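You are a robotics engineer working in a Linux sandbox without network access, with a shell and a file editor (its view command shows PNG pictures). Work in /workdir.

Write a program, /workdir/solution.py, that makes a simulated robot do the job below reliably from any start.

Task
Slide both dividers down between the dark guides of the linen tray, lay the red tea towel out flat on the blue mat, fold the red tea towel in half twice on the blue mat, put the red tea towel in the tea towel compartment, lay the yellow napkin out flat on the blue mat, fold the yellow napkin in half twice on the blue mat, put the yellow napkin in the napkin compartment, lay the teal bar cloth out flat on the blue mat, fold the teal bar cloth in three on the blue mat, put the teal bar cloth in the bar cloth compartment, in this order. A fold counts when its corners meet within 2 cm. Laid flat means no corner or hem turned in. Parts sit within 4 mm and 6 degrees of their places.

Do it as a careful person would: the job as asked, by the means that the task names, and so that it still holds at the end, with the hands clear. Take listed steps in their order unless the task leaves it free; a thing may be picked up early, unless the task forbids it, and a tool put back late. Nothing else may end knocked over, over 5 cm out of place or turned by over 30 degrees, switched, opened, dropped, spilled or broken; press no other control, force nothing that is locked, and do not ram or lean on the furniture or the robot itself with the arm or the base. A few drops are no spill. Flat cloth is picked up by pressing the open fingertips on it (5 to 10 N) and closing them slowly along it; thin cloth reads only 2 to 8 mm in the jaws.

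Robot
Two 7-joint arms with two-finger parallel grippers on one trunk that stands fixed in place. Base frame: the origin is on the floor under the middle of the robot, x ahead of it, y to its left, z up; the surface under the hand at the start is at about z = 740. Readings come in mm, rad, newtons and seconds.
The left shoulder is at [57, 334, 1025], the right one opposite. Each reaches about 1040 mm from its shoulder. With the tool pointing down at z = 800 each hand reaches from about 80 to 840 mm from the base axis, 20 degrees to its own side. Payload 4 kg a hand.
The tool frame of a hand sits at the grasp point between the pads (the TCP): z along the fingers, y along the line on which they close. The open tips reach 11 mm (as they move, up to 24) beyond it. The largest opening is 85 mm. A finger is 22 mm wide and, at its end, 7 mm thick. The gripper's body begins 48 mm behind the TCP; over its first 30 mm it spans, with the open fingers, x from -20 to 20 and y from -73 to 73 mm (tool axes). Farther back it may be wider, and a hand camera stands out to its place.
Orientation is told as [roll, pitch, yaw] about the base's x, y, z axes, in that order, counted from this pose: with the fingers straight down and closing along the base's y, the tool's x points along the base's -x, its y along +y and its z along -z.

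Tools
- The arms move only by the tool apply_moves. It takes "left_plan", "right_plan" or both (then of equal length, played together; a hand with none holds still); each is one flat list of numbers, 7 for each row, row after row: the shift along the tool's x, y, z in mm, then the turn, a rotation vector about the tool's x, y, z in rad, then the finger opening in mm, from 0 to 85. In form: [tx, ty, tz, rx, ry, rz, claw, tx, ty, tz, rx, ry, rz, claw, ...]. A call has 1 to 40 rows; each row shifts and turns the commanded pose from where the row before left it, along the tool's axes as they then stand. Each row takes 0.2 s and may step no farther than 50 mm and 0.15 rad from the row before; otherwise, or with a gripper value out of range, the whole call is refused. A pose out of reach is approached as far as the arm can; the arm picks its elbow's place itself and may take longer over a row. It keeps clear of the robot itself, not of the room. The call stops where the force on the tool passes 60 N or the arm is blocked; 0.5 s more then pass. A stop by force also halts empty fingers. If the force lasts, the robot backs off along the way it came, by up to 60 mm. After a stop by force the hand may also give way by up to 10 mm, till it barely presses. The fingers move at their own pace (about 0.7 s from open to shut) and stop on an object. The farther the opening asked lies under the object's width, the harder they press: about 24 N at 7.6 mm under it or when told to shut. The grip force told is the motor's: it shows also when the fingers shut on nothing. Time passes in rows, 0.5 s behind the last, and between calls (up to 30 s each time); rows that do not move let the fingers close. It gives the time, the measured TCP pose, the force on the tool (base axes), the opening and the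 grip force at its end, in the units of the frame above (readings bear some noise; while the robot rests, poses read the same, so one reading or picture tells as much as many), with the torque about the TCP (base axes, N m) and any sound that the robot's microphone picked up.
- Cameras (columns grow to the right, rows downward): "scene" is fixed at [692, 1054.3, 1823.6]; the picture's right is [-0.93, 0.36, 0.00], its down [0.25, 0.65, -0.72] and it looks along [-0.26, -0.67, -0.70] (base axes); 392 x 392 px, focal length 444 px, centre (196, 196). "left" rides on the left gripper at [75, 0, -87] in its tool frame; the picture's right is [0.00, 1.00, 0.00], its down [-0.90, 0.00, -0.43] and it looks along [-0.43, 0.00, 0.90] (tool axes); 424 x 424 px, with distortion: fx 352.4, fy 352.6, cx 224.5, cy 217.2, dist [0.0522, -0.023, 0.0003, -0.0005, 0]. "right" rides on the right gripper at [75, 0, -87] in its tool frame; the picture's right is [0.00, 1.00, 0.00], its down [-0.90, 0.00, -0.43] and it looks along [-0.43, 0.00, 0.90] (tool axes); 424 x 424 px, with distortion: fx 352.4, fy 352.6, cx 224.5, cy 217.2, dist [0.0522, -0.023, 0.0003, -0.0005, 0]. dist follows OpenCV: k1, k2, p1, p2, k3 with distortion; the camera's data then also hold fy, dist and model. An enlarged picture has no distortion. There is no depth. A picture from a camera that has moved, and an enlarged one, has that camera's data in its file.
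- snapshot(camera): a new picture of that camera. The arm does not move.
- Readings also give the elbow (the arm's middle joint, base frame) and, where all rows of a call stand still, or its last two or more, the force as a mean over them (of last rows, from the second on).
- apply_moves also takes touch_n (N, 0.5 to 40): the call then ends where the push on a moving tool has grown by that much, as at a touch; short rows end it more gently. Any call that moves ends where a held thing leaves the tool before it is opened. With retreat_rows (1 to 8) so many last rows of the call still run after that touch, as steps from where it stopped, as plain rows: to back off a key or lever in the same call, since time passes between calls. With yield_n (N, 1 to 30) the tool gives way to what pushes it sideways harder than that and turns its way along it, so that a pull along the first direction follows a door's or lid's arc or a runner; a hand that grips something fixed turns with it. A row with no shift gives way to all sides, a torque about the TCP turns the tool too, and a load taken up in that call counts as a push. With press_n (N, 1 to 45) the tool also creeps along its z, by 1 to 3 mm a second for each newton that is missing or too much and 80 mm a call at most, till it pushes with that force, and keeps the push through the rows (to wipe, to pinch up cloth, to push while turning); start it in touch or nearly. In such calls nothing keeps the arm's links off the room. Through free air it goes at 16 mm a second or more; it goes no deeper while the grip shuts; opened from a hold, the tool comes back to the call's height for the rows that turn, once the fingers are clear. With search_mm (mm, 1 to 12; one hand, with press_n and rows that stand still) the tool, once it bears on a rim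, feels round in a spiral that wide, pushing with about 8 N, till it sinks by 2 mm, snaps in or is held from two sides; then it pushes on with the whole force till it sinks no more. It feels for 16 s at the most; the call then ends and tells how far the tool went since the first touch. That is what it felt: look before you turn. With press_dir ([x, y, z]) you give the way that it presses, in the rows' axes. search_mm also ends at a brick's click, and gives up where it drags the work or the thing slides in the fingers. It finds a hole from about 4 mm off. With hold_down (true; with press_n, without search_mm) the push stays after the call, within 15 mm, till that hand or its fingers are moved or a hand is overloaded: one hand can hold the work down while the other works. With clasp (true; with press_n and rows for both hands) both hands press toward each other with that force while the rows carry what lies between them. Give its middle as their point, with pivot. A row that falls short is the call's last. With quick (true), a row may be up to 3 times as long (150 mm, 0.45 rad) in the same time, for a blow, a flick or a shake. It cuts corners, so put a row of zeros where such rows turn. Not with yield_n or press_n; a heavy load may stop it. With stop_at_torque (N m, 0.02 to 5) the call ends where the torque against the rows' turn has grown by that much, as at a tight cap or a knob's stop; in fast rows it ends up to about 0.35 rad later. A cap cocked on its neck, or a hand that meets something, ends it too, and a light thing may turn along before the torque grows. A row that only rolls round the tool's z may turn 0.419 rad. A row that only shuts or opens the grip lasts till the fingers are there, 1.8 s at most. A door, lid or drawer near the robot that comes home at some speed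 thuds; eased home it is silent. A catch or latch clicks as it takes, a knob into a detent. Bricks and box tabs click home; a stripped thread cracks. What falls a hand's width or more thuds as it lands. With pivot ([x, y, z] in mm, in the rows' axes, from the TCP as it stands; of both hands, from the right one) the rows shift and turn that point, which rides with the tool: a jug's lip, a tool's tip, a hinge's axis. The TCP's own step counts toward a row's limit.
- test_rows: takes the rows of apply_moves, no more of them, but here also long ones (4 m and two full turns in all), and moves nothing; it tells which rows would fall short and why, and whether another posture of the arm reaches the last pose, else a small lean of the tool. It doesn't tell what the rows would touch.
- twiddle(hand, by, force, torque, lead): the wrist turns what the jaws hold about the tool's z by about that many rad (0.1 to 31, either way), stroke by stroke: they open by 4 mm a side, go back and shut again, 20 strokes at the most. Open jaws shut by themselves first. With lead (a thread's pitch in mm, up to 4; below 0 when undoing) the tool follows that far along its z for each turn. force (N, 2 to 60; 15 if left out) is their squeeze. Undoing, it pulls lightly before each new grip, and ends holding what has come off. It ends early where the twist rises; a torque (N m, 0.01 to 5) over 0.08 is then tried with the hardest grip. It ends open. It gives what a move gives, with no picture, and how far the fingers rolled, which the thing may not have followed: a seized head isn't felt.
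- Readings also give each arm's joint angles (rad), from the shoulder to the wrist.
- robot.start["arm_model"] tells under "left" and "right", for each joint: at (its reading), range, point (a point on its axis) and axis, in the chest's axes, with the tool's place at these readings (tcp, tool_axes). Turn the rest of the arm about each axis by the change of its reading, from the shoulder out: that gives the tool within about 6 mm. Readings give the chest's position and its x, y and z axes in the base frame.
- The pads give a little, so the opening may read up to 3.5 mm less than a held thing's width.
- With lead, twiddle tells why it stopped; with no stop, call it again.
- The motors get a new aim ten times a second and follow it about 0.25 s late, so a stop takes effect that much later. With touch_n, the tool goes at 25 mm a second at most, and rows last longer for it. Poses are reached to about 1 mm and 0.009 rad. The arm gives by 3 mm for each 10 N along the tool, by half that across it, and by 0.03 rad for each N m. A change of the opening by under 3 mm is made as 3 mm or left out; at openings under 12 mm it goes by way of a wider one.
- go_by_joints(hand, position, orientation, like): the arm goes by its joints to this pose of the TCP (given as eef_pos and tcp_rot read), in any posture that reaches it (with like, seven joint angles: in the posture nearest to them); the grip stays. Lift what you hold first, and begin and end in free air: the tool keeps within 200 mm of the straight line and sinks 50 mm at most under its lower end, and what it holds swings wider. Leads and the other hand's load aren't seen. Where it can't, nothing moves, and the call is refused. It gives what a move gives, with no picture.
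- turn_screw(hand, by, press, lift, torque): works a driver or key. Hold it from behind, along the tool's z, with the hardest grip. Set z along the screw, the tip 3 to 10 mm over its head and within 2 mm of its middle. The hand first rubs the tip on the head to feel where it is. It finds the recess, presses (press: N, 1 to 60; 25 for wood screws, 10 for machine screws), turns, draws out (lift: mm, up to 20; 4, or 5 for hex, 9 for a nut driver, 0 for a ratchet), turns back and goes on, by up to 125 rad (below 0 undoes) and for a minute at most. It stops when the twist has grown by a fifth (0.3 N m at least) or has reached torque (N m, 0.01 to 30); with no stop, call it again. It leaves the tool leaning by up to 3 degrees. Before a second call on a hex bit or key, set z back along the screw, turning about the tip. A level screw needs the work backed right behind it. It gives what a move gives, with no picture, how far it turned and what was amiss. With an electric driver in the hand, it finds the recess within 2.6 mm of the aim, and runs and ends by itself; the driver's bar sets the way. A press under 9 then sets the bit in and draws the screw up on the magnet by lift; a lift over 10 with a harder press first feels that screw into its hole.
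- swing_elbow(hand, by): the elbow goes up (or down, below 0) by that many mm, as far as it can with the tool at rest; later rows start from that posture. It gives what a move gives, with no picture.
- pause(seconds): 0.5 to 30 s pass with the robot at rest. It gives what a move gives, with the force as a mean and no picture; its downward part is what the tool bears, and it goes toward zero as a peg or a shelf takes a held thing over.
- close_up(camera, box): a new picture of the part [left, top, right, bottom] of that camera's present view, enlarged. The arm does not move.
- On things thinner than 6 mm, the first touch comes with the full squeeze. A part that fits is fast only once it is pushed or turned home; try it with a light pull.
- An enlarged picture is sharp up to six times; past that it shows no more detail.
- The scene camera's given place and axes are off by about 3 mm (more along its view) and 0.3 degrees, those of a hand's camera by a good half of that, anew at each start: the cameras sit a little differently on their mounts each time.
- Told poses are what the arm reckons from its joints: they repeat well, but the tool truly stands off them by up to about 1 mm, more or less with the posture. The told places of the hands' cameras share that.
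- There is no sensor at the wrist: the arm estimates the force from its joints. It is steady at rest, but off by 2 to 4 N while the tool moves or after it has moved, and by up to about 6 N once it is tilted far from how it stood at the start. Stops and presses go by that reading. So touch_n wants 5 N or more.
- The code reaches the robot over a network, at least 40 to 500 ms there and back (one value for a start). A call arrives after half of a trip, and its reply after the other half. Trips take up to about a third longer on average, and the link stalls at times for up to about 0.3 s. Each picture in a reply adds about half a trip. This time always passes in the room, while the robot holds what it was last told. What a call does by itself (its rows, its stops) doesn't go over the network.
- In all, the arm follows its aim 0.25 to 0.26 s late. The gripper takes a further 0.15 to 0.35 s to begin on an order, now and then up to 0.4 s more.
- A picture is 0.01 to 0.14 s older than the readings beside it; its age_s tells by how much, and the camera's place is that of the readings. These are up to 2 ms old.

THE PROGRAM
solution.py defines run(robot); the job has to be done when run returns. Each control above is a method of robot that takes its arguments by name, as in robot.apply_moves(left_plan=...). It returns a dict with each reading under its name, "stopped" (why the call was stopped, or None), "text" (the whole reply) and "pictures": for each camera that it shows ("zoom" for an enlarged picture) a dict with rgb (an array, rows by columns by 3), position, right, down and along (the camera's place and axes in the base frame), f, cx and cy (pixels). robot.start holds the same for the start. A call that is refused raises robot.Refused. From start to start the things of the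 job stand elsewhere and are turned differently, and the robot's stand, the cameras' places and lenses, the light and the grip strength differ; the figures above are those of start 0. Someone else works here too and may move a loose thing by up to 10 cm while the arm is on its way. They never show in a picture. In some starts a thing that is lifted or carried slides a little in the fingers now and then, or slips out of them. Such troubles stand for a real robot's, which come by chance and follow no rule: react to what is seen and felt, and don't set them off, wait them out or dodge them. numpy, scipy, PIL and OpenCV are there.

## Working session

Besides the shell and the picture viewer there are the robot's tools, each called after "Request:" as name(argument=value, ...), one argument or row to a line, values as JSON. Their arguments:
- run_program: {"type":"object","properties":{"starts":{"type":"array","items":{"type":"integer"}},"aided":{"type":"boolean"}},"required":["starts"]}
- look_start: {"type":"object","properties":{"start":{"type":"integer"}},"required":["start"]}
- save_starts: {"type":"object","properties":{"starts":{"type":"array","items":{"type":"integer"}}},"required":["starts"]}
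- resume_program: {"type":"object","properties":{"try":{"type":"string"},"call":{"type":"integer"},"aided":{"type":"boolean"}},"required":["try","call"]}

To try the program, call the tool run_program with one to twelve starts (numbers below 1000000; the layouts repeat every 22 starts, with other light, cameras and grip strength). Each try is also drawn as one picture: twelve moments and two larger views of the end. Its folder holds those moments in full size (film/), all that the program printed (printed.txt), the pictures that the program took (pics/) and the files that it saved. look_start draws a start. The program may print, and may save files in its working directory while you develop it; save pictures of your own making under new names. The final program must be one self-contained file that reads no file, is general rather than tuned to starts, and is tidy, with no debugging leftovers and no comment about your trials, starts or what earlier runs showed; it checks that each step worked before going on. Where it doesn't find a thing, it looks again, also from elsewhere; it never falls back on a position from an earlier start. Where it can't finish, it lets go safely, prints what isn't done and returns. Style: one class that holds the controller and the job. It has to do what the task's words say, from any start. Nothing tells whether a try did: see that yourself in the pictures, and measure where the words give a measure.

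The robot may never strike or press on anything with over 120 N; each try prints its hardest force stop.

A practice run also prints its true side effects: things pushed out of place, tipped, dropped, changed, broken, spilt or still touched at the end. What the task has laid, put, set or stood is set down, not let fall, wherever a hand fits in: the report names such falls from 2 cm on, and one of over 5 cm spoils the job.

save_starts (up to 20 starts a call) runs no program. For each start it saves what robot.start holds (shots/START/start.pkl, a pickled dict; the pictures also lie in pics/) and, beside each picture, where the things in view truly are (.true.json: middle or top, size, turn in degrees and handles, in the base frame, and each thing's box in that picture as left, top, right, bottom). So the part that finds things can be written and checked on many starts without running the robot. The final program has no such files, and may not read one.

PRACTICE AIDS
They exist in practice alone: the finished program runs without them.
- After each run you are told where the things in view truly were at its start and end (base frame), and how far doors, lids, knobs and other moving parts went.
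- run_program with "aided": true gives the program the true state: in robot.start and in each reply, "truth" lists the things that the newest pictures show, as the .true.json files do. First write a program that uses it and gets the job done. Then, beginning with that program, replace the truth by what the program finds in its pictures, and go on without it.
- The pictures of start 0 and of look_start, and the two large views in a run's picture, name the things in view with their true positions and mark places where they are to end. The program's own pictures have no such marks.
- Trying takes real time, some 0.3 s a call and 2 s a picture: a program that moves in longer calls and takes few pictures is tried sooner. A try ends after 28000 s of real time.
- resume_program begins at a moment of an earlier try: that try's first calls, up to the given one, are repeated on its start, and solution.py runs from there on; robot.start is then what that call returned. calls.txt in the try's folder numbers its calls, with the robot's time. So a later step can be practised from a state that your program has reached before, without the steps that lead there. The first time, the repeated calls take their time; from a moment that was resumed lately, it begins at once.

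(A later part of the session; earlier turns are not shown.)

```bash
cd /workdir; ls; ls dev; cat dev/build.sh; wc -l dev/p*.py; cat solution.py
```

```text
dev
pics
runs
shots
solution.py
start0
__pycache__
air.py
air_res.sh
base.py
build.sh
corners.py
dbg.py
fake.py
fit_true.py
job.py
job_v1.py
old_p5.txt
p1_head.py
p1_old.txt
p2_core.py
p2_old.txt
p3_tray.py
p4_055.txt
p4_cloth.py
p4_old.txt
p5_fold.py
peeks.py
rep.sh
res.sh
rows.py
scenes0.png
scenes1.png
sheet.py
show.py
t1.py
t2.py
t3.py
t4.py
teal.py
v.png
v2.png
views.py
vis.py
#!/bin/bash
cd /workdir/dev && cat p[0-9]_*.py > job.py && python3 -c "import job"
  386 dev/p1_head.py
  279 dev/p2_core.py
  274 dev/p3_tray.py
  398 dev/p4_cloth.py
  140 dev/p5_fold.py
    4 dev/peeks.py
 1481 total
import sys; sys.path.insert(0, '/workdir/dev')
from teal import *
def run(robot):
    n = start_number(); c = Debug(robot); colour = ['red', 'yellow', 'teal'][n % 3]
    def go():
        truth_setup(c, robot); air_hooks(c, colour); shape = None
        while True:
            ok = c.open_in_air(shape or c.find_cloth(colour), colour); c.log('RES ok', ok, c.robot.calls)
            if not ok: c.give_up_hold()
            shape = c.look_at_mat(colour); q = shape and c.flat_quad(shape, colour); c.log('RES laid', q is not None, c.true(colour, True))
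            if q is not None: break
            if c.now > 280: return
        c.hook = lambda *a: True
        if colour == 'teal':
            c.turn_flap(q, X, 91, 14); q = teal_report(c, 'flap1')
            c.turn_flap(q, -X, 5, 24); q = teal_report(c, 'flap2')
            return teal_carry(c, q, 'abcd'[n // 3 % 4])
        c.lift_in_half(q, X); q = report(c, colour, '1')
        c.fold_end_over(q, X); q = report(c, colour, '2')
        gap = 175 - (c.facing(q, -Y)[:2, 1].mean() - (c.mat[1] - 272))
        if gap > 10: c.slide(q, gap * Y); q = report(c, colour, 'slid')
        c.carry(colour, q, X, opening=56, bite=46, rock=0.2); final(c, colour)
    guarded(c, go)
```

```bash
cd /workdir; cat dev/p1_head.py dev/p2_core.py
```

```text
"""Fit the dividers into the linen tray, then spread, fold and put away three cloths.

Lengths are in mm and angles in rad, in the base frame.  A pose is the vector
[x, y, z, yaw, lean_x, lean_y]: the place of the shut fingertips, the turn about the vertical
(not wrapped, as the wrist cannot pass its stop) and the way in which the wrist leans over.
"""
import itertools

import cv2
import numpy as np
from scipy import ndimage, optimize
from scipy.spatial.transform import Rotation

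HANDS = ("left", "right")
SIDE = {"left": 1, "right": -1}
OTHER = {"left": "right", "right": "left"}
SHOULDER = {"left": np.array([58., 334., 1025.]), "right": np.array([58., -334., 1025.])}
UPPER_ARM, FOREARM, HAND = 421.0, 314.0, 334.0
REACH = (270.0, 715.0)      # shoulder to wrist, with a margin
TIP = 24.5                  # shut fingertips beyond the TCP
CAMERA = np.array([75., 0., -87. - TIP])    # from the fingertips, along the tool's axes
DOWN = np.diag([-1., 1., -1.])
AHEAD, LEFTWARD = np.eye(2)
OUTWARD = 1.5 * np.pi       # yaw (times SIDE) with the camera on the hand's own side
# Balls that cover a hand: x, y, z from the fingertips along the tool's axes, and the radius.
HAND_BALLS = np.array([[0, 24, -10, 14], [0, -24, -10, 14], [0, 36, -50, 20], [0, -36, -50, 20], [0, 40, -85, 28],
                       [0, -40, -85, 28], [0, 0, -120, 55], [62, 0, -130, 35], [40, 20, -190, 38], [40, -20, -190, 38],
                       [0, 0, -190, 52], [0, 0, -255, 50], [0, 0, -HAND, 55]], float)
# Places on the fingers, opened by 38 mm, that must pass a hanging corner freely.
JAWS = np.array([(x, way * y, z) for way in (1, -1) for x in (-11, 3) for y, z in ((19, 0), (26, 0), (19, -18), (19, -36), (36, -50))], float)
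ARM_RADII = np.r_[HAND_BALLS[:, 3], [55.] * 4]

MAT_SIZE = np.array([360., 480.])
MAT_TINT = np.array([-0.27, 0.245])
TRAY = np.array([493., 296., 48.])
DIVIDER = np.array([277., 6., 40.])
SLOTS = (60.5, -120.5)      # along the tray, from its middle
CLOTHS = {
    "red": dict(name="red tea towel", size=(412., 273.), thickness=2., compartment=151.),
    "yellow": dict(name="yellow napkin", size=(275., 275.), thickness=2., compartment=-30.),
    "teal": dict(name="teal bar cloth", size=(247., 247.), thickness=5., compartment=-181.),
}


class Stuck(Exception):
    """A step could not be done."""


# ---------------------------------------------------------------------- geometry

def unit(v):
    v = np.asarray(v, float)
    return v / max(np.linalg.norm(v), 1e-9)


def cross(a, b):
    return a[..., 0] * b[..., 1] - a[..., 1] * b[..., 0]


def normal(v):
    return np.array([-v[1], v[0]])


def heading(angle):
    return np.array([np.cos(angle), np.sin(angle)])


def bearing(v):
    return np.arctan2(v[1], v[0])


def wrapped(angle, period=2 * np.pi):
    return (angle + period / 2) % period - period / 2


def pose_at(xy, z, yaw, lean=(0., 0.)):
    return np.array([xy[0], xy[1], z, yaw, lean[0], lean[1]], float)


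def spun(vectors, angle):
    """Vectors turned about the vertical."""
    return Rotation.from_rotvec([0, 0, angle]).apply(vectors)


def tilted(pose, angle):
    """A pose turned about the y axis through its fingertips, with its top forward."""
    turn = Rotation.from_rotvec([0, angle, 0]) * Rotation.from_rotvec([-pose[5], pose[4], 0])
    up, (_, _, z, w) = turn.apply([0, 0, 1]), turn.as_quat()
    return pose_at(pose, pose[2], pose[3] + 2 * np.arctan(z / w), unit(up[:2]) * np.arccos(min(up[2], 1)))


def at_height(pose, z):
    return pose_at(pose, z, pose[3], pose[4:])


def shifted(pose, by):
    return pose + np.r_[by, np.zeros(6 - len(by))]


def axes_of(pose):
    c, s = np.cos(pose[3]), np.sin(pose[3])
    return cv2.Rodrigues(np.array([-pose[5], pose[4], 0.]))[0] @ np.array([[-c, -s, 0], [-s, c, 0], [0, 0, -1.]])


def wrist_of(hand, pose):
    """The wrist's place as seen from the shoulder."""
    return pose[:3] - HAND * axes_of(pose)[:, 2] - SHOULDER[hand]


def wrist_room(hand, pose):
    """How far the hand may still turn before the last joint meets its stop."""
    turn = SIDE[hand] * (pose[3] - bearing(wrist_of(hand, pose)))
    return min(turn, 2 * np.pi - turn)


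def yaws_across(hand, xy, across):
    """The yaws at which a hand's fingers close along a direction, the one with most room first."""
    middle = bearing(np.asarray(xy) - SHOULDER[hand][:2]) + SIDE[hand] * np.pi
    best = middle + wrapped(bearing(across) - np.pi / 2 - middle, np.pi)
    return best, best - np.copysign(np.pi, best - middle)


def arm_of(hand, pose):
    """The middles of the balls that cover an arm, and by how many mm the pose overtaxes it."""
    axes = axes_of(pose)
    balls = pose[:3] + HAND_BALLS[:, :3] @ axes.T
    span = np.linalg.norm(balls[-1] - SHOULDER[hand])
    toward = (balls[-1] - SHOULDER[hand]) / span
    along = min((span ** 2 + UPPER_ARM ** 2 - FOREARM ** 2) / (2 * span), UPPER_ARM)
    elbow = SHOULDER[hand] + along * toward + np.sqrt(UPPER_ARM ** 2 - along ** 2) * unit([0, 0, 1] - toward[2] * toward)
    bend = np.arccos(np.clip(unit(balls[-1] - elbow) @ axes[:, 2], -1, 1))
    forearm = balls[-1] + np.outer([0.25, 0.5, 0.75, 1], elbow - balls[-1])
    return np.vstack([balls, forearm]), [REACH[0] - span, span - REACH[1], 200 * (bend - 1.92)]


def gap_between(first, second):
    return (np.linalg.norm(first[:, None] - second, axis=2) - ARM_RADII[:, None] - ARM_RADII).min()


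def faults(poses, gap=12.0):
    """By how many mm poses are out of reach, or bring the two arms too close together."""
    arms = [arm_of(hand, pose) for hand, pose in poses.items()]
    excess = [value for _, strains in arms for value in strains]
    if len(arms) == 2:
        excess.append(gap - gap_between(arms[0][0], arms[1][0]))
    return np.maximum(excess, 0)


def tip_rise(opening):
    """How far the fingertips draw back as they open."""
    return 57 * (1 - np.sqrt(1 - (opening / 114 - 0.1) ** 2))


def eased(poses, rocking=1.0):
    """The poses, leaning as little as frees them of faults, and the cost of it (inf if nothing does).

    `rocking` weighs a lean that lifts one fingertip above the other."""
    def leaning(x):
        return {hand: pose + np.r_[0, 0, 0, 0, a * heading(pose[3]) + b / rocking * normal(heading(pose[3]))]
                for (hand, pose), (a, b) in zip(poses.items(), x.reshape(-1, 2))}

    x = np.zeros(2 * len(poses))
    if faults(poses).max() > 0:
        x = optimize.least_squares(lambda x: np.r_[x, faults(leaning(x)) / 2], x, max_nfev=25, xtol=1e-3, ftol=1e-3).x
    leant = leaning(x)
    room = min(wrist_room(hand, pose) for hand, pose in leant.items())
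    if faults(leant).max() > 4 or room < 0.05 or np.abs(x).max() > (0.42 if rocking > 10 else 0.9):
        return leant, np.inf
    return leant, x @ x + max(0, 0.4 - room)


def eased_way(stations):
    """Ease each (poses, rocking) of a way; gives the poses and the summed cost."""
    way, total = [], 0.0
    for poses, rocking in stations:
        poses, cost = eased(poses, rocking)
        way.append(poses)
        total += cost * (4 if rocking > 10 else 1)
        if total == np.inf:
            break
    return way, total


def best_way(drafts, tries=4):
    """Of drafts (stations, price), the eased way that costs least, and its cost."""
    rough = [price + sum(faults(poses).sum() for poses, _ in stations[::2] + stations[-1:]) / 400 for stations, price in drafts]
    best = None, np.inf
    for index in np.argsort(rough):
        stations, price = drafts[index]
        if tries and price < best[1] - 0.05 and min(wrist_room(h, p) for poses, _ in stations for h, p in poses.items()) > 0:
            way, cost = eased_way(stations)
            best = min(best, (way, cost + price), key=lambda option: option[1])
            tries -= 1
    return best


# ---------------------------------------------------------------------- pictures

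def project(pic, points):
    """Pixels of points in the base frame."""
    d = np.asarray(points, float) - pic["position"]
    depth = np.maximum(d @ pic["along"], 1.0)
    x, y = d @ pic["right"] / depth, d @ pic["down"] / depth
    if "dist" in pic:
        k1, k2, p1, p2, k3 = pic["dist"]
        r2 = np.minimum(x * x + y * y, 1.5)
        gain = 1 + r2 * (k1 + r2 * (k2 + r2 * k3))
        x, y = x * gain + 2 * p1 * x * y + p2 * (r2 + 2 * x * x), y * gain + p1 * (r2 + 2 * y * y) + 2 * p2 * x * y
    return np.stack([pic["cx"] + pic["f"] * x, pic["cy"] + pic.get("fy", pic["f"]) * y], -1)


def sample(pic, xy, z):
    """Tint and brightness at a 2-D array of places on a level, and where these are in view."""
    pixels = project(pic, np.dstack([xy, np.broadcast_to(z, xy.shape[:2])])).astype(np.float32) - 0.5
    seen = cv2.remap(pic["clear"], pixels, None, cv2.INTER_NEAREST) > 0
    return cv2.remap(pic["tint"], pixels, None, cv2.INTER_LINEAR), seen


def grid(middle, half, step=1.0):
    spans = [m + np.arange(-h, h, step) for m, h in zip(middle, np.broadcast_to(half, 2))]
    return np.dstack(np.meshgrid(*spans, indexing="ij"))


def tint_of(rgb):
    """Log red/green and log blue/green, counted from the table's grey, and log brightness."""
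    level = np.log(cv2.GaussianBlur(rgb.astype(np.float32), (0, 0), 0.7) + 4)
    tint = level[..., [0, 2]] - level[..., 1:2]
    lit = tint[level[..., 1] > np.log(35)]
    grey = np.array([0.07, -0.06])
    for spread in (0.13, 0.06, 0.04):
        near = np.concatenate([t[np.abs(t - grey).max(1) < spread] for t in (lit, lit - MAT_TINT)])
        if len(near) > 500:
            grey = np.median(near, 0)
    return np.dstack([tint - grey, level[..., 1]]).astype(np.float32)


def colour_masks(tint, colour):
    """Where a colour may be, and where it surely is."""
    red, blue = tint[..., 0], tint[..., 1]
    if colour == "blue":
        near = np.abs(tint[..., :2] - MAT_TINT).max(-1)
        return near < 0.12, near < 0.05
    if colour == "bamboo":
        maybe = (blue < -0.22) & (red < -0.85 * blue) & (red > -0.33 * blue)
        return maybe, maybe & (blue > -0.7)
    if colour == "teal":
        return (red < -0.2) & (blue < 0.02 - 0.25 * red) & (blue > -0.2), (red < -0.45) & (np.abs(blue) < 0.15)
    if colour == "yellow":
        return (blue < -0.2) & (red > 0.02) & (red < -0.75 * blue), (blue < -0.8) & (red < -0.4 * blue) & (red > 0)
    maybe = (blue > -0.16 - 0.15 * red) & (blue < -0.045 + 0.35 * np.maximum(red - 0.03, 0)) & (red > -0.02)
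    return maybe, (red > 0.6) & (blue > -0.25)


def distance_to(mask):
    return cv2.distanceTransform((~mask).astype(np.uint8), cv2.DIST_L2, 5)


def main_part(mask, votes):
    """The joined part of a mask that holds most of the votes, with its holes filled."""
    labels, count = ndimage.label(mask)
    return ndimage.binary_fill_holes(labels == 1 + np.bincount(labels[votes], minlength=count + 2)[1:].argmax())


def patch_of(pic, colour, places, z):
    """The main patch of a colour on a grid of places (None without one), and the grid's seen part."""
    tint, seen = sample(pic, places, z)
    maybe, sure = colour_masks(tint, colour)
    step = np.linalg.norm(places[1, 0] - places[0, 0])
    kernel = np.ones((3, 3), np.uint8)
    sure &= seen
    maybe &= seen & (distance_to(sure) * step < 24)
    maybe = cv2.morphologyEx(cv2.morphologyEx(maybe.astype(np.uint8), cv2.MORPH_OPEN, kernel), cv2.MORPH_CLOSE, kernel)
    patch = main_part(maybe, sure)
    return (patch if (patch & sure).sum() * step ** 2 > 300 else None), seen


def outline_of(mask, places):
    """A patch's outline, anticlockwise, at steps of 1 mm."""
    contour = max(cv2.findContours(mask.astype(np.uint8), cv2.RETR_EXTERNAL, cv2.CHAIN_APPROX_NONE)[0], key=len)[:, 0]
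    points = ndimage.gaussian_filter1d(places[contour[:, 1], contour[:, 0]], 1.0, axis=0, mode="wrap")
    if cross(points, np.roll(points, -1, 0)).sum() < 0:
        points = points[::-1]
    points = np.vstack([points, points[:1]])
    run = np.r_[0, np.cumsum(np.linalg.norm(np.diff(points, axis=0), axis=1))]
    steps = np.arange(0, run[-1], 1.0)
    return np.c_[np.interp(steps, run, points[:, 0]), np.interp(steps, run, points[:, 1])]


def lifted(pic, xy, z, height):
    """The place at another height on the line of sight to a place."""
    eye = pic["position"]
    return eye[:2] + (xy - eye[:2]) * (eye[2] - height) / (eye[2] - z)


def quad_of(outline):
    """The four corners, anticlockwise, of the straight-sided figure that fits an outline, and the worst misfit."""
    quad = cv2.boxPoints(cv2.minAreaRect(outline.astype(np.float32))).astype(float)
    if cross(quad[1] - quad[0], quad[2] - quad[1]) < 0:
        quad = quad[::-1]
    for _ in range(2):
        sides = np.roll(quad, -1, 0) - quad
        off = np.array([cross(unit(side), outline - start) for start, side in zip(quad, sides)])
        lines = []
        for k in range(4):
            points = outline[np.abs(off).argmin(0) == k]
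            if len(points) < 10:
                return quad, np.inf
            lines.append(cv2.fitLine(points.astype(np.float32), cv2.DIST_L1, 0, 0.01, 0.01).ravel().astype(float))
        quad = np.array([a[2:] + a[:2] * cross(b[2:] - a[2:], b[:2]) / cross(a[:2], b[:2])
                         for a, b in zip(np.roll(lines, 1, 0), lines)])
    return quad, np.abs(off).min(0).max()


def meeting_point(eyes, sights):
    """The place nearest to lines of sight, and by how much the worst of them misses it."""
    across = [np.eye(3) - np.outer(unit(sight), unit(sight)) for sight in sights]
    point = np.linalg.solve(np.sum(across, 0), np.sum([a @ eye for a, eye in zip(across, eyes)], 0))
    return point, max(np.linalg.norm(a @ (point - eye)) for a, eye in zip(across, eyes))


def hems_at(tip, eyes, sights):
    """The directions of a hanging corner's two hems that best fit its edges in the views, and the misfit."""
    turns = np.array(list(itertools.product(np.arange(0, np.pi, 0.08), np.arange(-0.7, 0.71, 0.14), np.arange(-0.7, 0.71, 0.1))))
    hems = Rotation.from_euler("ZXY", turns).as_matrix() @ np.array([[1, -1], [0, 0], [1, 1]]) / np.sqrt(2)
    misfit = 0.05 * (turns[:, 1:] ** 2).sum(1)
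    for eye, sight in zip(eyes, sights):
        right = unit(np.cross(tip - eye, [0, 0, 1]))
        up = np.cross(right, unit(tip - eye))
        edges = np.array([unit(edge) - unit(sight[0]) for edge in sight[1:]])
        misfit += ((np.sort(np.arctan2(right @ hems, up @ hems)) - np.sort(np.arctan2(edges @ right, edges @ up))) ** 2).sum(1)
    return hems[misfit.argmin()].T, misfit.min()


# A box is the vector [x, y, z, yaw, pitch, roll].  A view is a camera's place, a level, and the
# points on that level behind the outline of what the camera sees of bamboo.

def box_axes(box):
    return Rotation.from_euler("ZYX", box[3:]).as_matrix()


def box_corners(box, size):
    return box[:3] + np.array(list(itertools.product((-0.5, 0.5), repeat=3))) * size @ box_axes(box).T


def footprint(box, size):
    return cv2.convexHull(box_corners(box, size)[:, :2].astype(np.float32))[:, 0].astype(float)


def off_box(views, box, size):
< truncated lines 350-395 >
...l = 742.0
        self.tray = None
        self.obstacles = []
        self.random = np.random.default_rng(0)

    # ------------------------------------------------------------------ moving

    def pose(self, hand):
        axes = Rotation.from_euler("xyz", self.reading[hand + "_tcp_rot"]).as_matrix() @ DOWN
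        up = -axes[:, 2]
        pose = pose_at(self.reading[hand + "_eef_pos"], 0, 0, unit(up[:2]) * np.arctan2(np.hypot(*up[:2]), up[2]))
        pose[:3] = self.reading[hand + "_eef_pos"] - TIP * up
        closing = DOWN @ axes_of(pose).T @ axes[:, 1]
        by_joint = bearing(wrist_of(hand, pose)) + SIDE[hand] * (np.pi - self.reading[hand + "_joint angles"][6])
        pose[3] = by_joint + wrapped(bearing(closing) - np.pi / 2 - by_joint)
        return pose

    def poses(self, hands=HANDS):
        return {hand: self.pose(hand) for hand in hands}

    def force(self, hand):
        return np.array(self.reading.get(hand + "_mean force", self.reading[hand + "_force"]))

    def width(self, hand):
        return self.reading[hand + "_gripper_width"]

    def play(self, path, grips=None, **options):
        """Play a list of poses for one or both hands, one row each.  True if it was played to its end."""
        for first in range(0, len(path), 40):
            plans = {}
            for hand in path[0]:
                rows, last = [], self.pose(hand)
                for number, poses in enumerate(path[first:first + 40], first):
                    axes, then = axes_of(last), axes_of(poses[hand])
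                    shift = poses[hand][:3] - TIP * then[:, 2] - last[:3] + TIP * axes[:, 2]
                    if grips is not None:
                        self.grip[hand] = np.broadcast_to(grips, len(path))[number]
                    rows += [*axes.T @ shift, *Rotation.from_matrix(axes.T @ then).as_rotvec(), self.grip[hand]]
                    last = poses[hand]
                plans[hand + "_plan"] = [float(value) for value in rows]
            self.reading = self.robot.apply_moves(**plans, **options)
            if self.reading["stopped"] or "out of reach" in self.reading["text"]:
                return False
        return True

    def path_through(self, stations, step=44.0):
        """Evenly paced rows from where the hands are, straight from station to station."""
        path = [self.poses(stations[0])]
        for station in stations:
            last = path[-1]
            count = 1
            for hand, pose in station.items():
                change, twist = pose - last[hand], 1 + 0.17 * max(pose[4:] @ pose[4:], last[hand][4:] @ last[hand][4:])
                count = max(count, int(np.ceil(max(np.linalg.norm(change[:3]) / step, twist * np.linalg.norm(change[3:]) / 0.135))))
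            path += [{hand: last[hand] + (station[hand] - last[hand]) * (k + 1) / count for hand in station} for k in range(count)]
        return path[1:]

    def move(self, *stations, grip=None, step=44.0, **options):
        return self.play(self.path_through(stations, step), grip, **options)

    def nudge(self, hands, by, **options):
        return self.move({hand: shifted(self.pose(hand), by) for hand in hands}, **options)

    def set_fingers(self, hands, *openings, **options):
        self.play([self.poses(hands)] * len(openings), openings, **options)

    def rest_pose(self, hand):
        return pose_at((400, SIDE[hand] * 400 + SIDE[hand] * max(0, SIDE[hand] * self.mat[1])), self.level + 300, SIDE[hand] * OUTWARD)

    def route(self, goals):
        """Rows to the goals, clear of the table's things and of each other; a hand with no goal makes way."""
        safe = self.level + 95
        now = self.poses()
        rest = {hand: self.rest_pose(hand) for hand in HANDS}
        raised = {hand: at_height(pose, max(pose[2], safe)) for hand, pose in now.items()}

        def parted(poses):
            apart = 30 * unit(poses["left"][:2] - poses["right"][:2]) + [0, 110]
            return {hand: shifted(pose, SIDE[hand] * apart) for hand, pose in poses.items()}

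        options = []
        for end in [dict(raised, **goals), dict(rest, **goals)] if len(goals) == 1 else [goals]:
            over = {hand: at_height(pose, max(pose[2], safe)) for hand, pose in end.items()}
            for detour in ([], [parted(raised)], [parted(over)], [parted(raised), parted(over)], [parted(raised), rest, parted(over)]):
                stations = [raised] + detour + [over, end]
                kept = [s for s, last in zip(stations, [now] + stations) if max(np.abs(s[h] - last[h]).max() for h in HANDS) > 0.01]
                path = self.path_through(kept or [now])
                excess = np.array([faults(poses, 45) for poses in path])
                risk = (excess[:, -1] ** 2).sum() / 150 + np.maximum(excess[:, :-1] - 15, 0).sum() / 30
                options.append((risk + len(path), path))
                if risk < 1:
                    break
        return min(options, key=lambda option: option[0])[1]

    def travel(self, goals, grip=None):
        """Take the hands to their goals, by way of their rest poses if need be.  True once they are there."""
        if grip is not None:
            self.grip.update(dict.fromkeys(goals, grip))
        for again in (False, True):
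            if again:
                self.nudge(HANDS, [0, 0, 20])
                for hand in HANDS:
                    self.move({hand: shifted(self.pose(hand), [0, SIDE[hand] * 120])})
                self.move({hand: self.rest_pose(hand) for hand in HANDS})
            path = self.route(goals)
            if not self.play(path) and not self.reading["stopped"]:
                self.move(path[-1])
            if all(np.linalg.norm(self.pose(hand)[:3] - goal[:3]) < 5 for hand, goal in goals.items()):
                return True
        return False

    def take_posture(self, hand):
        """Bring an arm to its own side, elbow up, with the wrist well clear of its stops."""
        pose = self.rest_pose(hand)
        self.reading = self.robot.go_by_joints(hand=hand, position=(pose[:3] + [0, 0, TIP]).tolist(),
                                               orientation=[0., 0., wrapped(pose[3])], like=[-0.2, 0.2, 0., 1.55, 0., 1.4, -1.57])

    # ------------------------------------------------------------------ seeing

    def develop(self, pic, camera):
        """A picture with its tints, its part that no finger hides, and its camera's true place."""
        pic = dict(pic, camera=camera, tint=tint_of(pic["rgb"]), clear=np.ones(pic["rgb"].shape[:2], np.uint8))
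        pic["clear"][[0, -1]] = pic["clear"][:, [0, -1]] = 0
        if camera in HANDS:
            pose = self.pose(camera)
            for way in (1, -1):
                pad = self.width(camera) / 2 - 2
                finger = [(x, way * y, z) for x in (-14, 14) for y, z in ((pad, 0), (pad + 16, 0), (pad, -45), (pad + 45, -50))]
                pixels = project(pic, pose[:3] + np.array(finger) @ axes_of(pose).T)
                cv2.fillConvexPoly(pic["clear"], cv2.convexHull(np.round(pixels).astype(np.int32)), 0)
            pic = self.remounted(pic, self.mount[camera])
        return pic

    @staticmethod
    def remounted(pic, error):
        axes = np.array([pic["right"], pic["down"], pic["along"]]).T
        right, down, along = (axes @ Rotation.from_rotvec(error[3:] / 1000).as_matrix()).T
        return dict(pic, position=pic["position"] + axes @ error[:3], right=right, down=down, along=along)

    def picture(self, camera):
        return self.develop(self.robot.snapshot(camera=camera)["pictures"][camera], camera)

    def view_poses(self, hands, middle, apart=130.0, height=330.0):
        """Poses high over a place, from which each camera looks in from its hand's own side."""
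        return eased({hand: pose_at(middle + [0, SIDE[hand] * apart], self.level + height, SIDE[hand] * OUTWARD) for hand in hands})[0]

    def mat_rim(self, pic, reach):
        """Points of the mat's rim in a picture, as lines of sight in the camera's axes, and their sides."""
        sights, sides = [], []
        across = np.arange(-reach, reach + 0.1, 0.25)
        for side in range(4):
            out = heading(self.mat_turn + side * np.pi / 2)
            depth, length = MAT_SIZE[side % 2] / 2, MAT_SIZE[1 - side % 2] / 2
            feet = self.mat + depth * out + np.arange(10 - length, length - 9, 8)[:, None] * normal(out)
            tint, seen = sample(pic, feet[:, None] + across[:, None] * out, self.level)
            blue = tint[..., :2] @ MAT_TINT / (MAT_TINT @ MAT_TINT)
            odd = np.abs(cross(tint[..., :2], unit(MAT_TINT))).max(1)
            inner, outer = blue[:, :8].mean(1), blue[:, -8:].mean(1)
            good = seen.all(1) & (np.abs(inner - 1) < 0.2) & (np.abs(outer) < 0.2) & (odd < 0.08)
            share = (blue > (inner * 0.55 + outer * 0.45)[:, None]).mean(1)
            rim = feet[good] + (2 * share[good, None] - 1) * reach * out
            rays = np.c_[rim, np.full(len(rim), self.level)] - pic["position"]
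            sights.append(rays @ np.array([pic["right"], pic["down"], pic["along"]]).T)
            sides += [side] * len(rim)
        return np.vstack(sights), np.array(sides, int)

    def fit_mat(self, pics):
        """Fit the mat's place, and how each hand's camera sits on its mount, to the mat's rim."""
        for reach in (14, 5):
            rims = [self.mat_rim(self.remounted(pic, self.mount[pic["camera"]]), reach) for pic in pics]

            def misfit(x):
                errors = [x[3:4] / 3, x[4:] / np.tile([0.5] * 3 + [0.8] * 3, 2)]
                for pic, (sights, sides) in zip(pics, rims):
                    cam = self.remounted(pic, x[4:].reshape(2, 6)[HANDS.index(pic["camera"])])
                    rays = sights @ np.array([cam["right"], cam["down"], cam["along"]])
                    out = heading(x[2] / 1000 + sides * np.pi / 2).T
                    from_outside = out @ (cam["position"][:2] - x[:2]) > MAT_SIZE[sides % 2] / 2
                    drop = self.level - 2 * from_outside - cam["position"][2]
                    points = cam["position"][:2] + rays[:, :2] * (drop / rays[:, 2])[:, None]
                    blur = x[3] * drop / 400
                    errors.append((((points - x[:2]) * out).sum(1) - MAT_SIZE[sides % 2] / 2 - blur) / 1.5)
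                return np.concatenate(errors)

            if len(set(np.concatenate([sides for _, sides in rims]))) < 3:
                return False
            guess = np.r_[self.mat, self.mat_turn * 1000, 0, self.mount["left"], self.mount["right"]]
            x = optimize.least_squares(misfit, guess, loss="soft_l1").x
            self.mat, self.mat_turn = x[:2], x[2] / 1000
            self.mount = dict(zip(HANDS, x[4:].reshape(2, 6)))
        return True

    def feel_level(self):
        """Learn the mat's height by setting both hands' fingertips on it."""
        poses = {hand: pose_at(self.mat + [0, SIDE[hand] * 90], self.level + 25, SIDE[hand] * OUTWARD) for hand in HANDS}
        self.travel(poses, 20)
        self.set_fingers(HANDS, *[20] * 14, press_n=8)
        pressed = [self.pose(hand)[2] for hand in HANDS if self.force(hand)[2] > 5]
        if pressed:
            self.level = min(pressed) + 0.5

    def find_mat(self):
        """Find the mat, and use its rim to learn how the hands' cameras really sit."""
        places = grid((500, 0), (400, 800), 2.0)
        pics = [self.picture(camera) for camera in ("scene",) + HANDS]
        for _ in range(4):
            patches = [patch_of(pic, "blue", places, self.level)[0] for pic in pics]
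            blue = np.any([np.zeros(places.shape[:2], bool)] + [p for p in patches if p is not None], 0)
            if blue.any():
                middle, size, turn = cv2.minAreaRect(places[blue].astype(np.float32))
                self.mat, self.mat_turn = np.array(middle), wrapped(np.radians(turn), np.pi / 2)
                if np.abs(np.sort(size) - MAT_SIZE).max() < 25:
                    break
            self.travel(self.view_poses(HANDS, self.mat))
            pics = [self.picture(hand) for hand in HANDS]
        else:
            raise Stuck("the blue mat is not to be seen")
        self.feel_level()
        pics = []
        for x, y, height, yaw in ((130, 215, 105, 1.5), (40, 130, 285, 1.0), (-110, 225, 105, 0.5), (-40, 170, 285, 1.5)):
            poses = {hand: pose_at(self.mat + [x, SIDE[hand] * y], self.level + height, SIDE[hand] * yaw * np.pi) for hand in HANDS}
            self.travel(eased(poses)[0], 85)
            pics += [self.picture(hand) for hand in HANDS]
        if not self.fit_mat(pics):
            raise Stuck("the rim of the blue mat is not to be seen")

    def on_mat(self, points, margin=0.0):
        along = heading(self.mat_turn)
        return (np.abs((points - self.mat) @ np.c_[along, normal(along)]) < MAT_SIZE / 2 + margin).all(-1)

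    def shape_in(self, pics, colour, middle):
        """A cloth's outline where all the pictures agree on it, or None."""
        places = grid(middle, 300)
        views = [(pic, *patch_of(pic, colour, places, self.level + 2)) for pic in pics]
        views = [view for view in views if view[1] is not None]
        if not views:
            return None
        seen = np.any([seen for _, _, seen in views], 0)
        mask = seen & np.all([patch | ~ndimage.binary_erosion(seen, iterations=3) for _, patch, seen in views], 0)
        mask &= np.any([patch for _, patch, _ in views], 0)
        if mask.sum() < 1000:
            return None
        mask = main_part(mask, mask)
        seen[[0, -1]] = seen[:, [0, -1]] = False
        return dict(outline=outline_of(mask, places), area=mask.sum(), middle=places[mask].mean(0),
                    whole=not (mask & ndimage.binary_dilation(~seen, iterations=4)).any())

    def sightings(self, spotted):
        """Rough places of a thing: by the scene camera, then by looking the table over."""
        places = grid((560, self.mat[1]), (360, 680), 3.0)
        for spot in [None] + list(itertools.product((620, 380), (-60, 330, -400, 120, 560))):
            camera = "scene" if spot is None else HANDS[int(self.mat[1] + spot[1] < 0)]
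            if spot is not None:
                self.travel(self.view_poses([camera], np.array([spot[0], self.mat[1] + spot[1]]), 40), 85)
            mask = spotted(self.picture(camera), places)
            if mask is not None:
                yield places[mask].mean(0)

    def look_at_mat(self, colour):
        """The shape of a cloth that lies on the mat, from both hands' cameras; None if it is not there."""
        middle = self.mat
        for _ in range(2):
            self.travel(self.view_poses(HANDS, middle), 85)
            shape = self.shape_in([self.picture(hand) for hand in HANDS], colour, middle)
            if shape is None or not self.on_mat(shape["middle"]):
                return None
            if shape["whole"]:
                break
            middle = shape["middle"]
        return shape
```

```bash
cd /workdir; sed -n 345,386p dev/p1_head.py; sed -n 1,14p dev/p2_core.py
```

```text
def footprint(box, size):
    return cv2.convexHull(box_corners(box, size)[:, :2].astype(np.float32))[:, 0].astype(float)


def off_box(views, box, size):
    """How far each point of the views lies outside a box's outline."""
    corners, distances = box_corners(box, size), []
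    for eye, z, points in views:
        shadow = eye[:2] + (corners[:, :2] - eye[:2]) * (eye[2] - z) / (eye[2] - corners[:, 2:])
        hull = shadow[cv2.convexHull(shadow.astype(np.float32), returnPoints=False)[:, 0]]
        out = -normal((np.roll(hull, -1, 0) - hull).T)
        out /= np.linalg.norm(out, axis=0)
        distances.append((points @ out - (hull * out.T).sum(1)).max(1))
    return np.concatenate(distances)


def fit_box(views, box, size, free, scales):
    """The box that fits the views best when its `free` entries may change, with ever less regard for strays."""
    box, units = box.copy(), np.array([1, 1, 1, 0.007, 0.007, 0.05])[free]

    def misfit(x):
        trial = box.copy()
        trial[free] += x * units
        return np.r_[off_box(views, trial, size), 0.05 * x]

    for scale in scales:
        box[free] += units * optimize.least_squares(misfit, np.zeros(len(free)), loss="arctan", f_scale=scale, max_nfev=15, ftol=1e-4).x
    return box


def view_of(pic, mask, seen, places, z):
    contours = cv2.findContours(mask.astype(np.uint8), cv2.RETR_EXTERNAL, cv2.CHAIN_APPROX_NONE)[0]
    columns, rows = np.vstack([np.zeros((0, 1, 2), int), *contours])[::3, 0].T
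    inside = ndimage.binary_erosion(seen, iterations=4)[rows, columns]
    return pic["position"], z, places[rows[inside], columns[inside]]


def without(views, dropped):
    parts = np.split(dropped, np.cumsum([len(points) for _, _, points in views])[:-1])
    return [(eye, z, points[~part]) for (eye, z, points), part in zip(views, parts)]


class LinenJob:
    def __init__(self, robot):
        self.robot = robot
        self.reading = robot.start
        self.grip = {hand: 85.0 for hand in HANDS}
        self.mount = {hand: np.zeros(6) for hand in HANDS}
        self.mat = np.array([440., 0.])
        self.mat_turn = 0.0
        self.level = 742.0
        self.tray = None
        self.obstacles = []
        self.random = np.random.default_rng(0)

    # ------------------------------------------------------------------ moving
```

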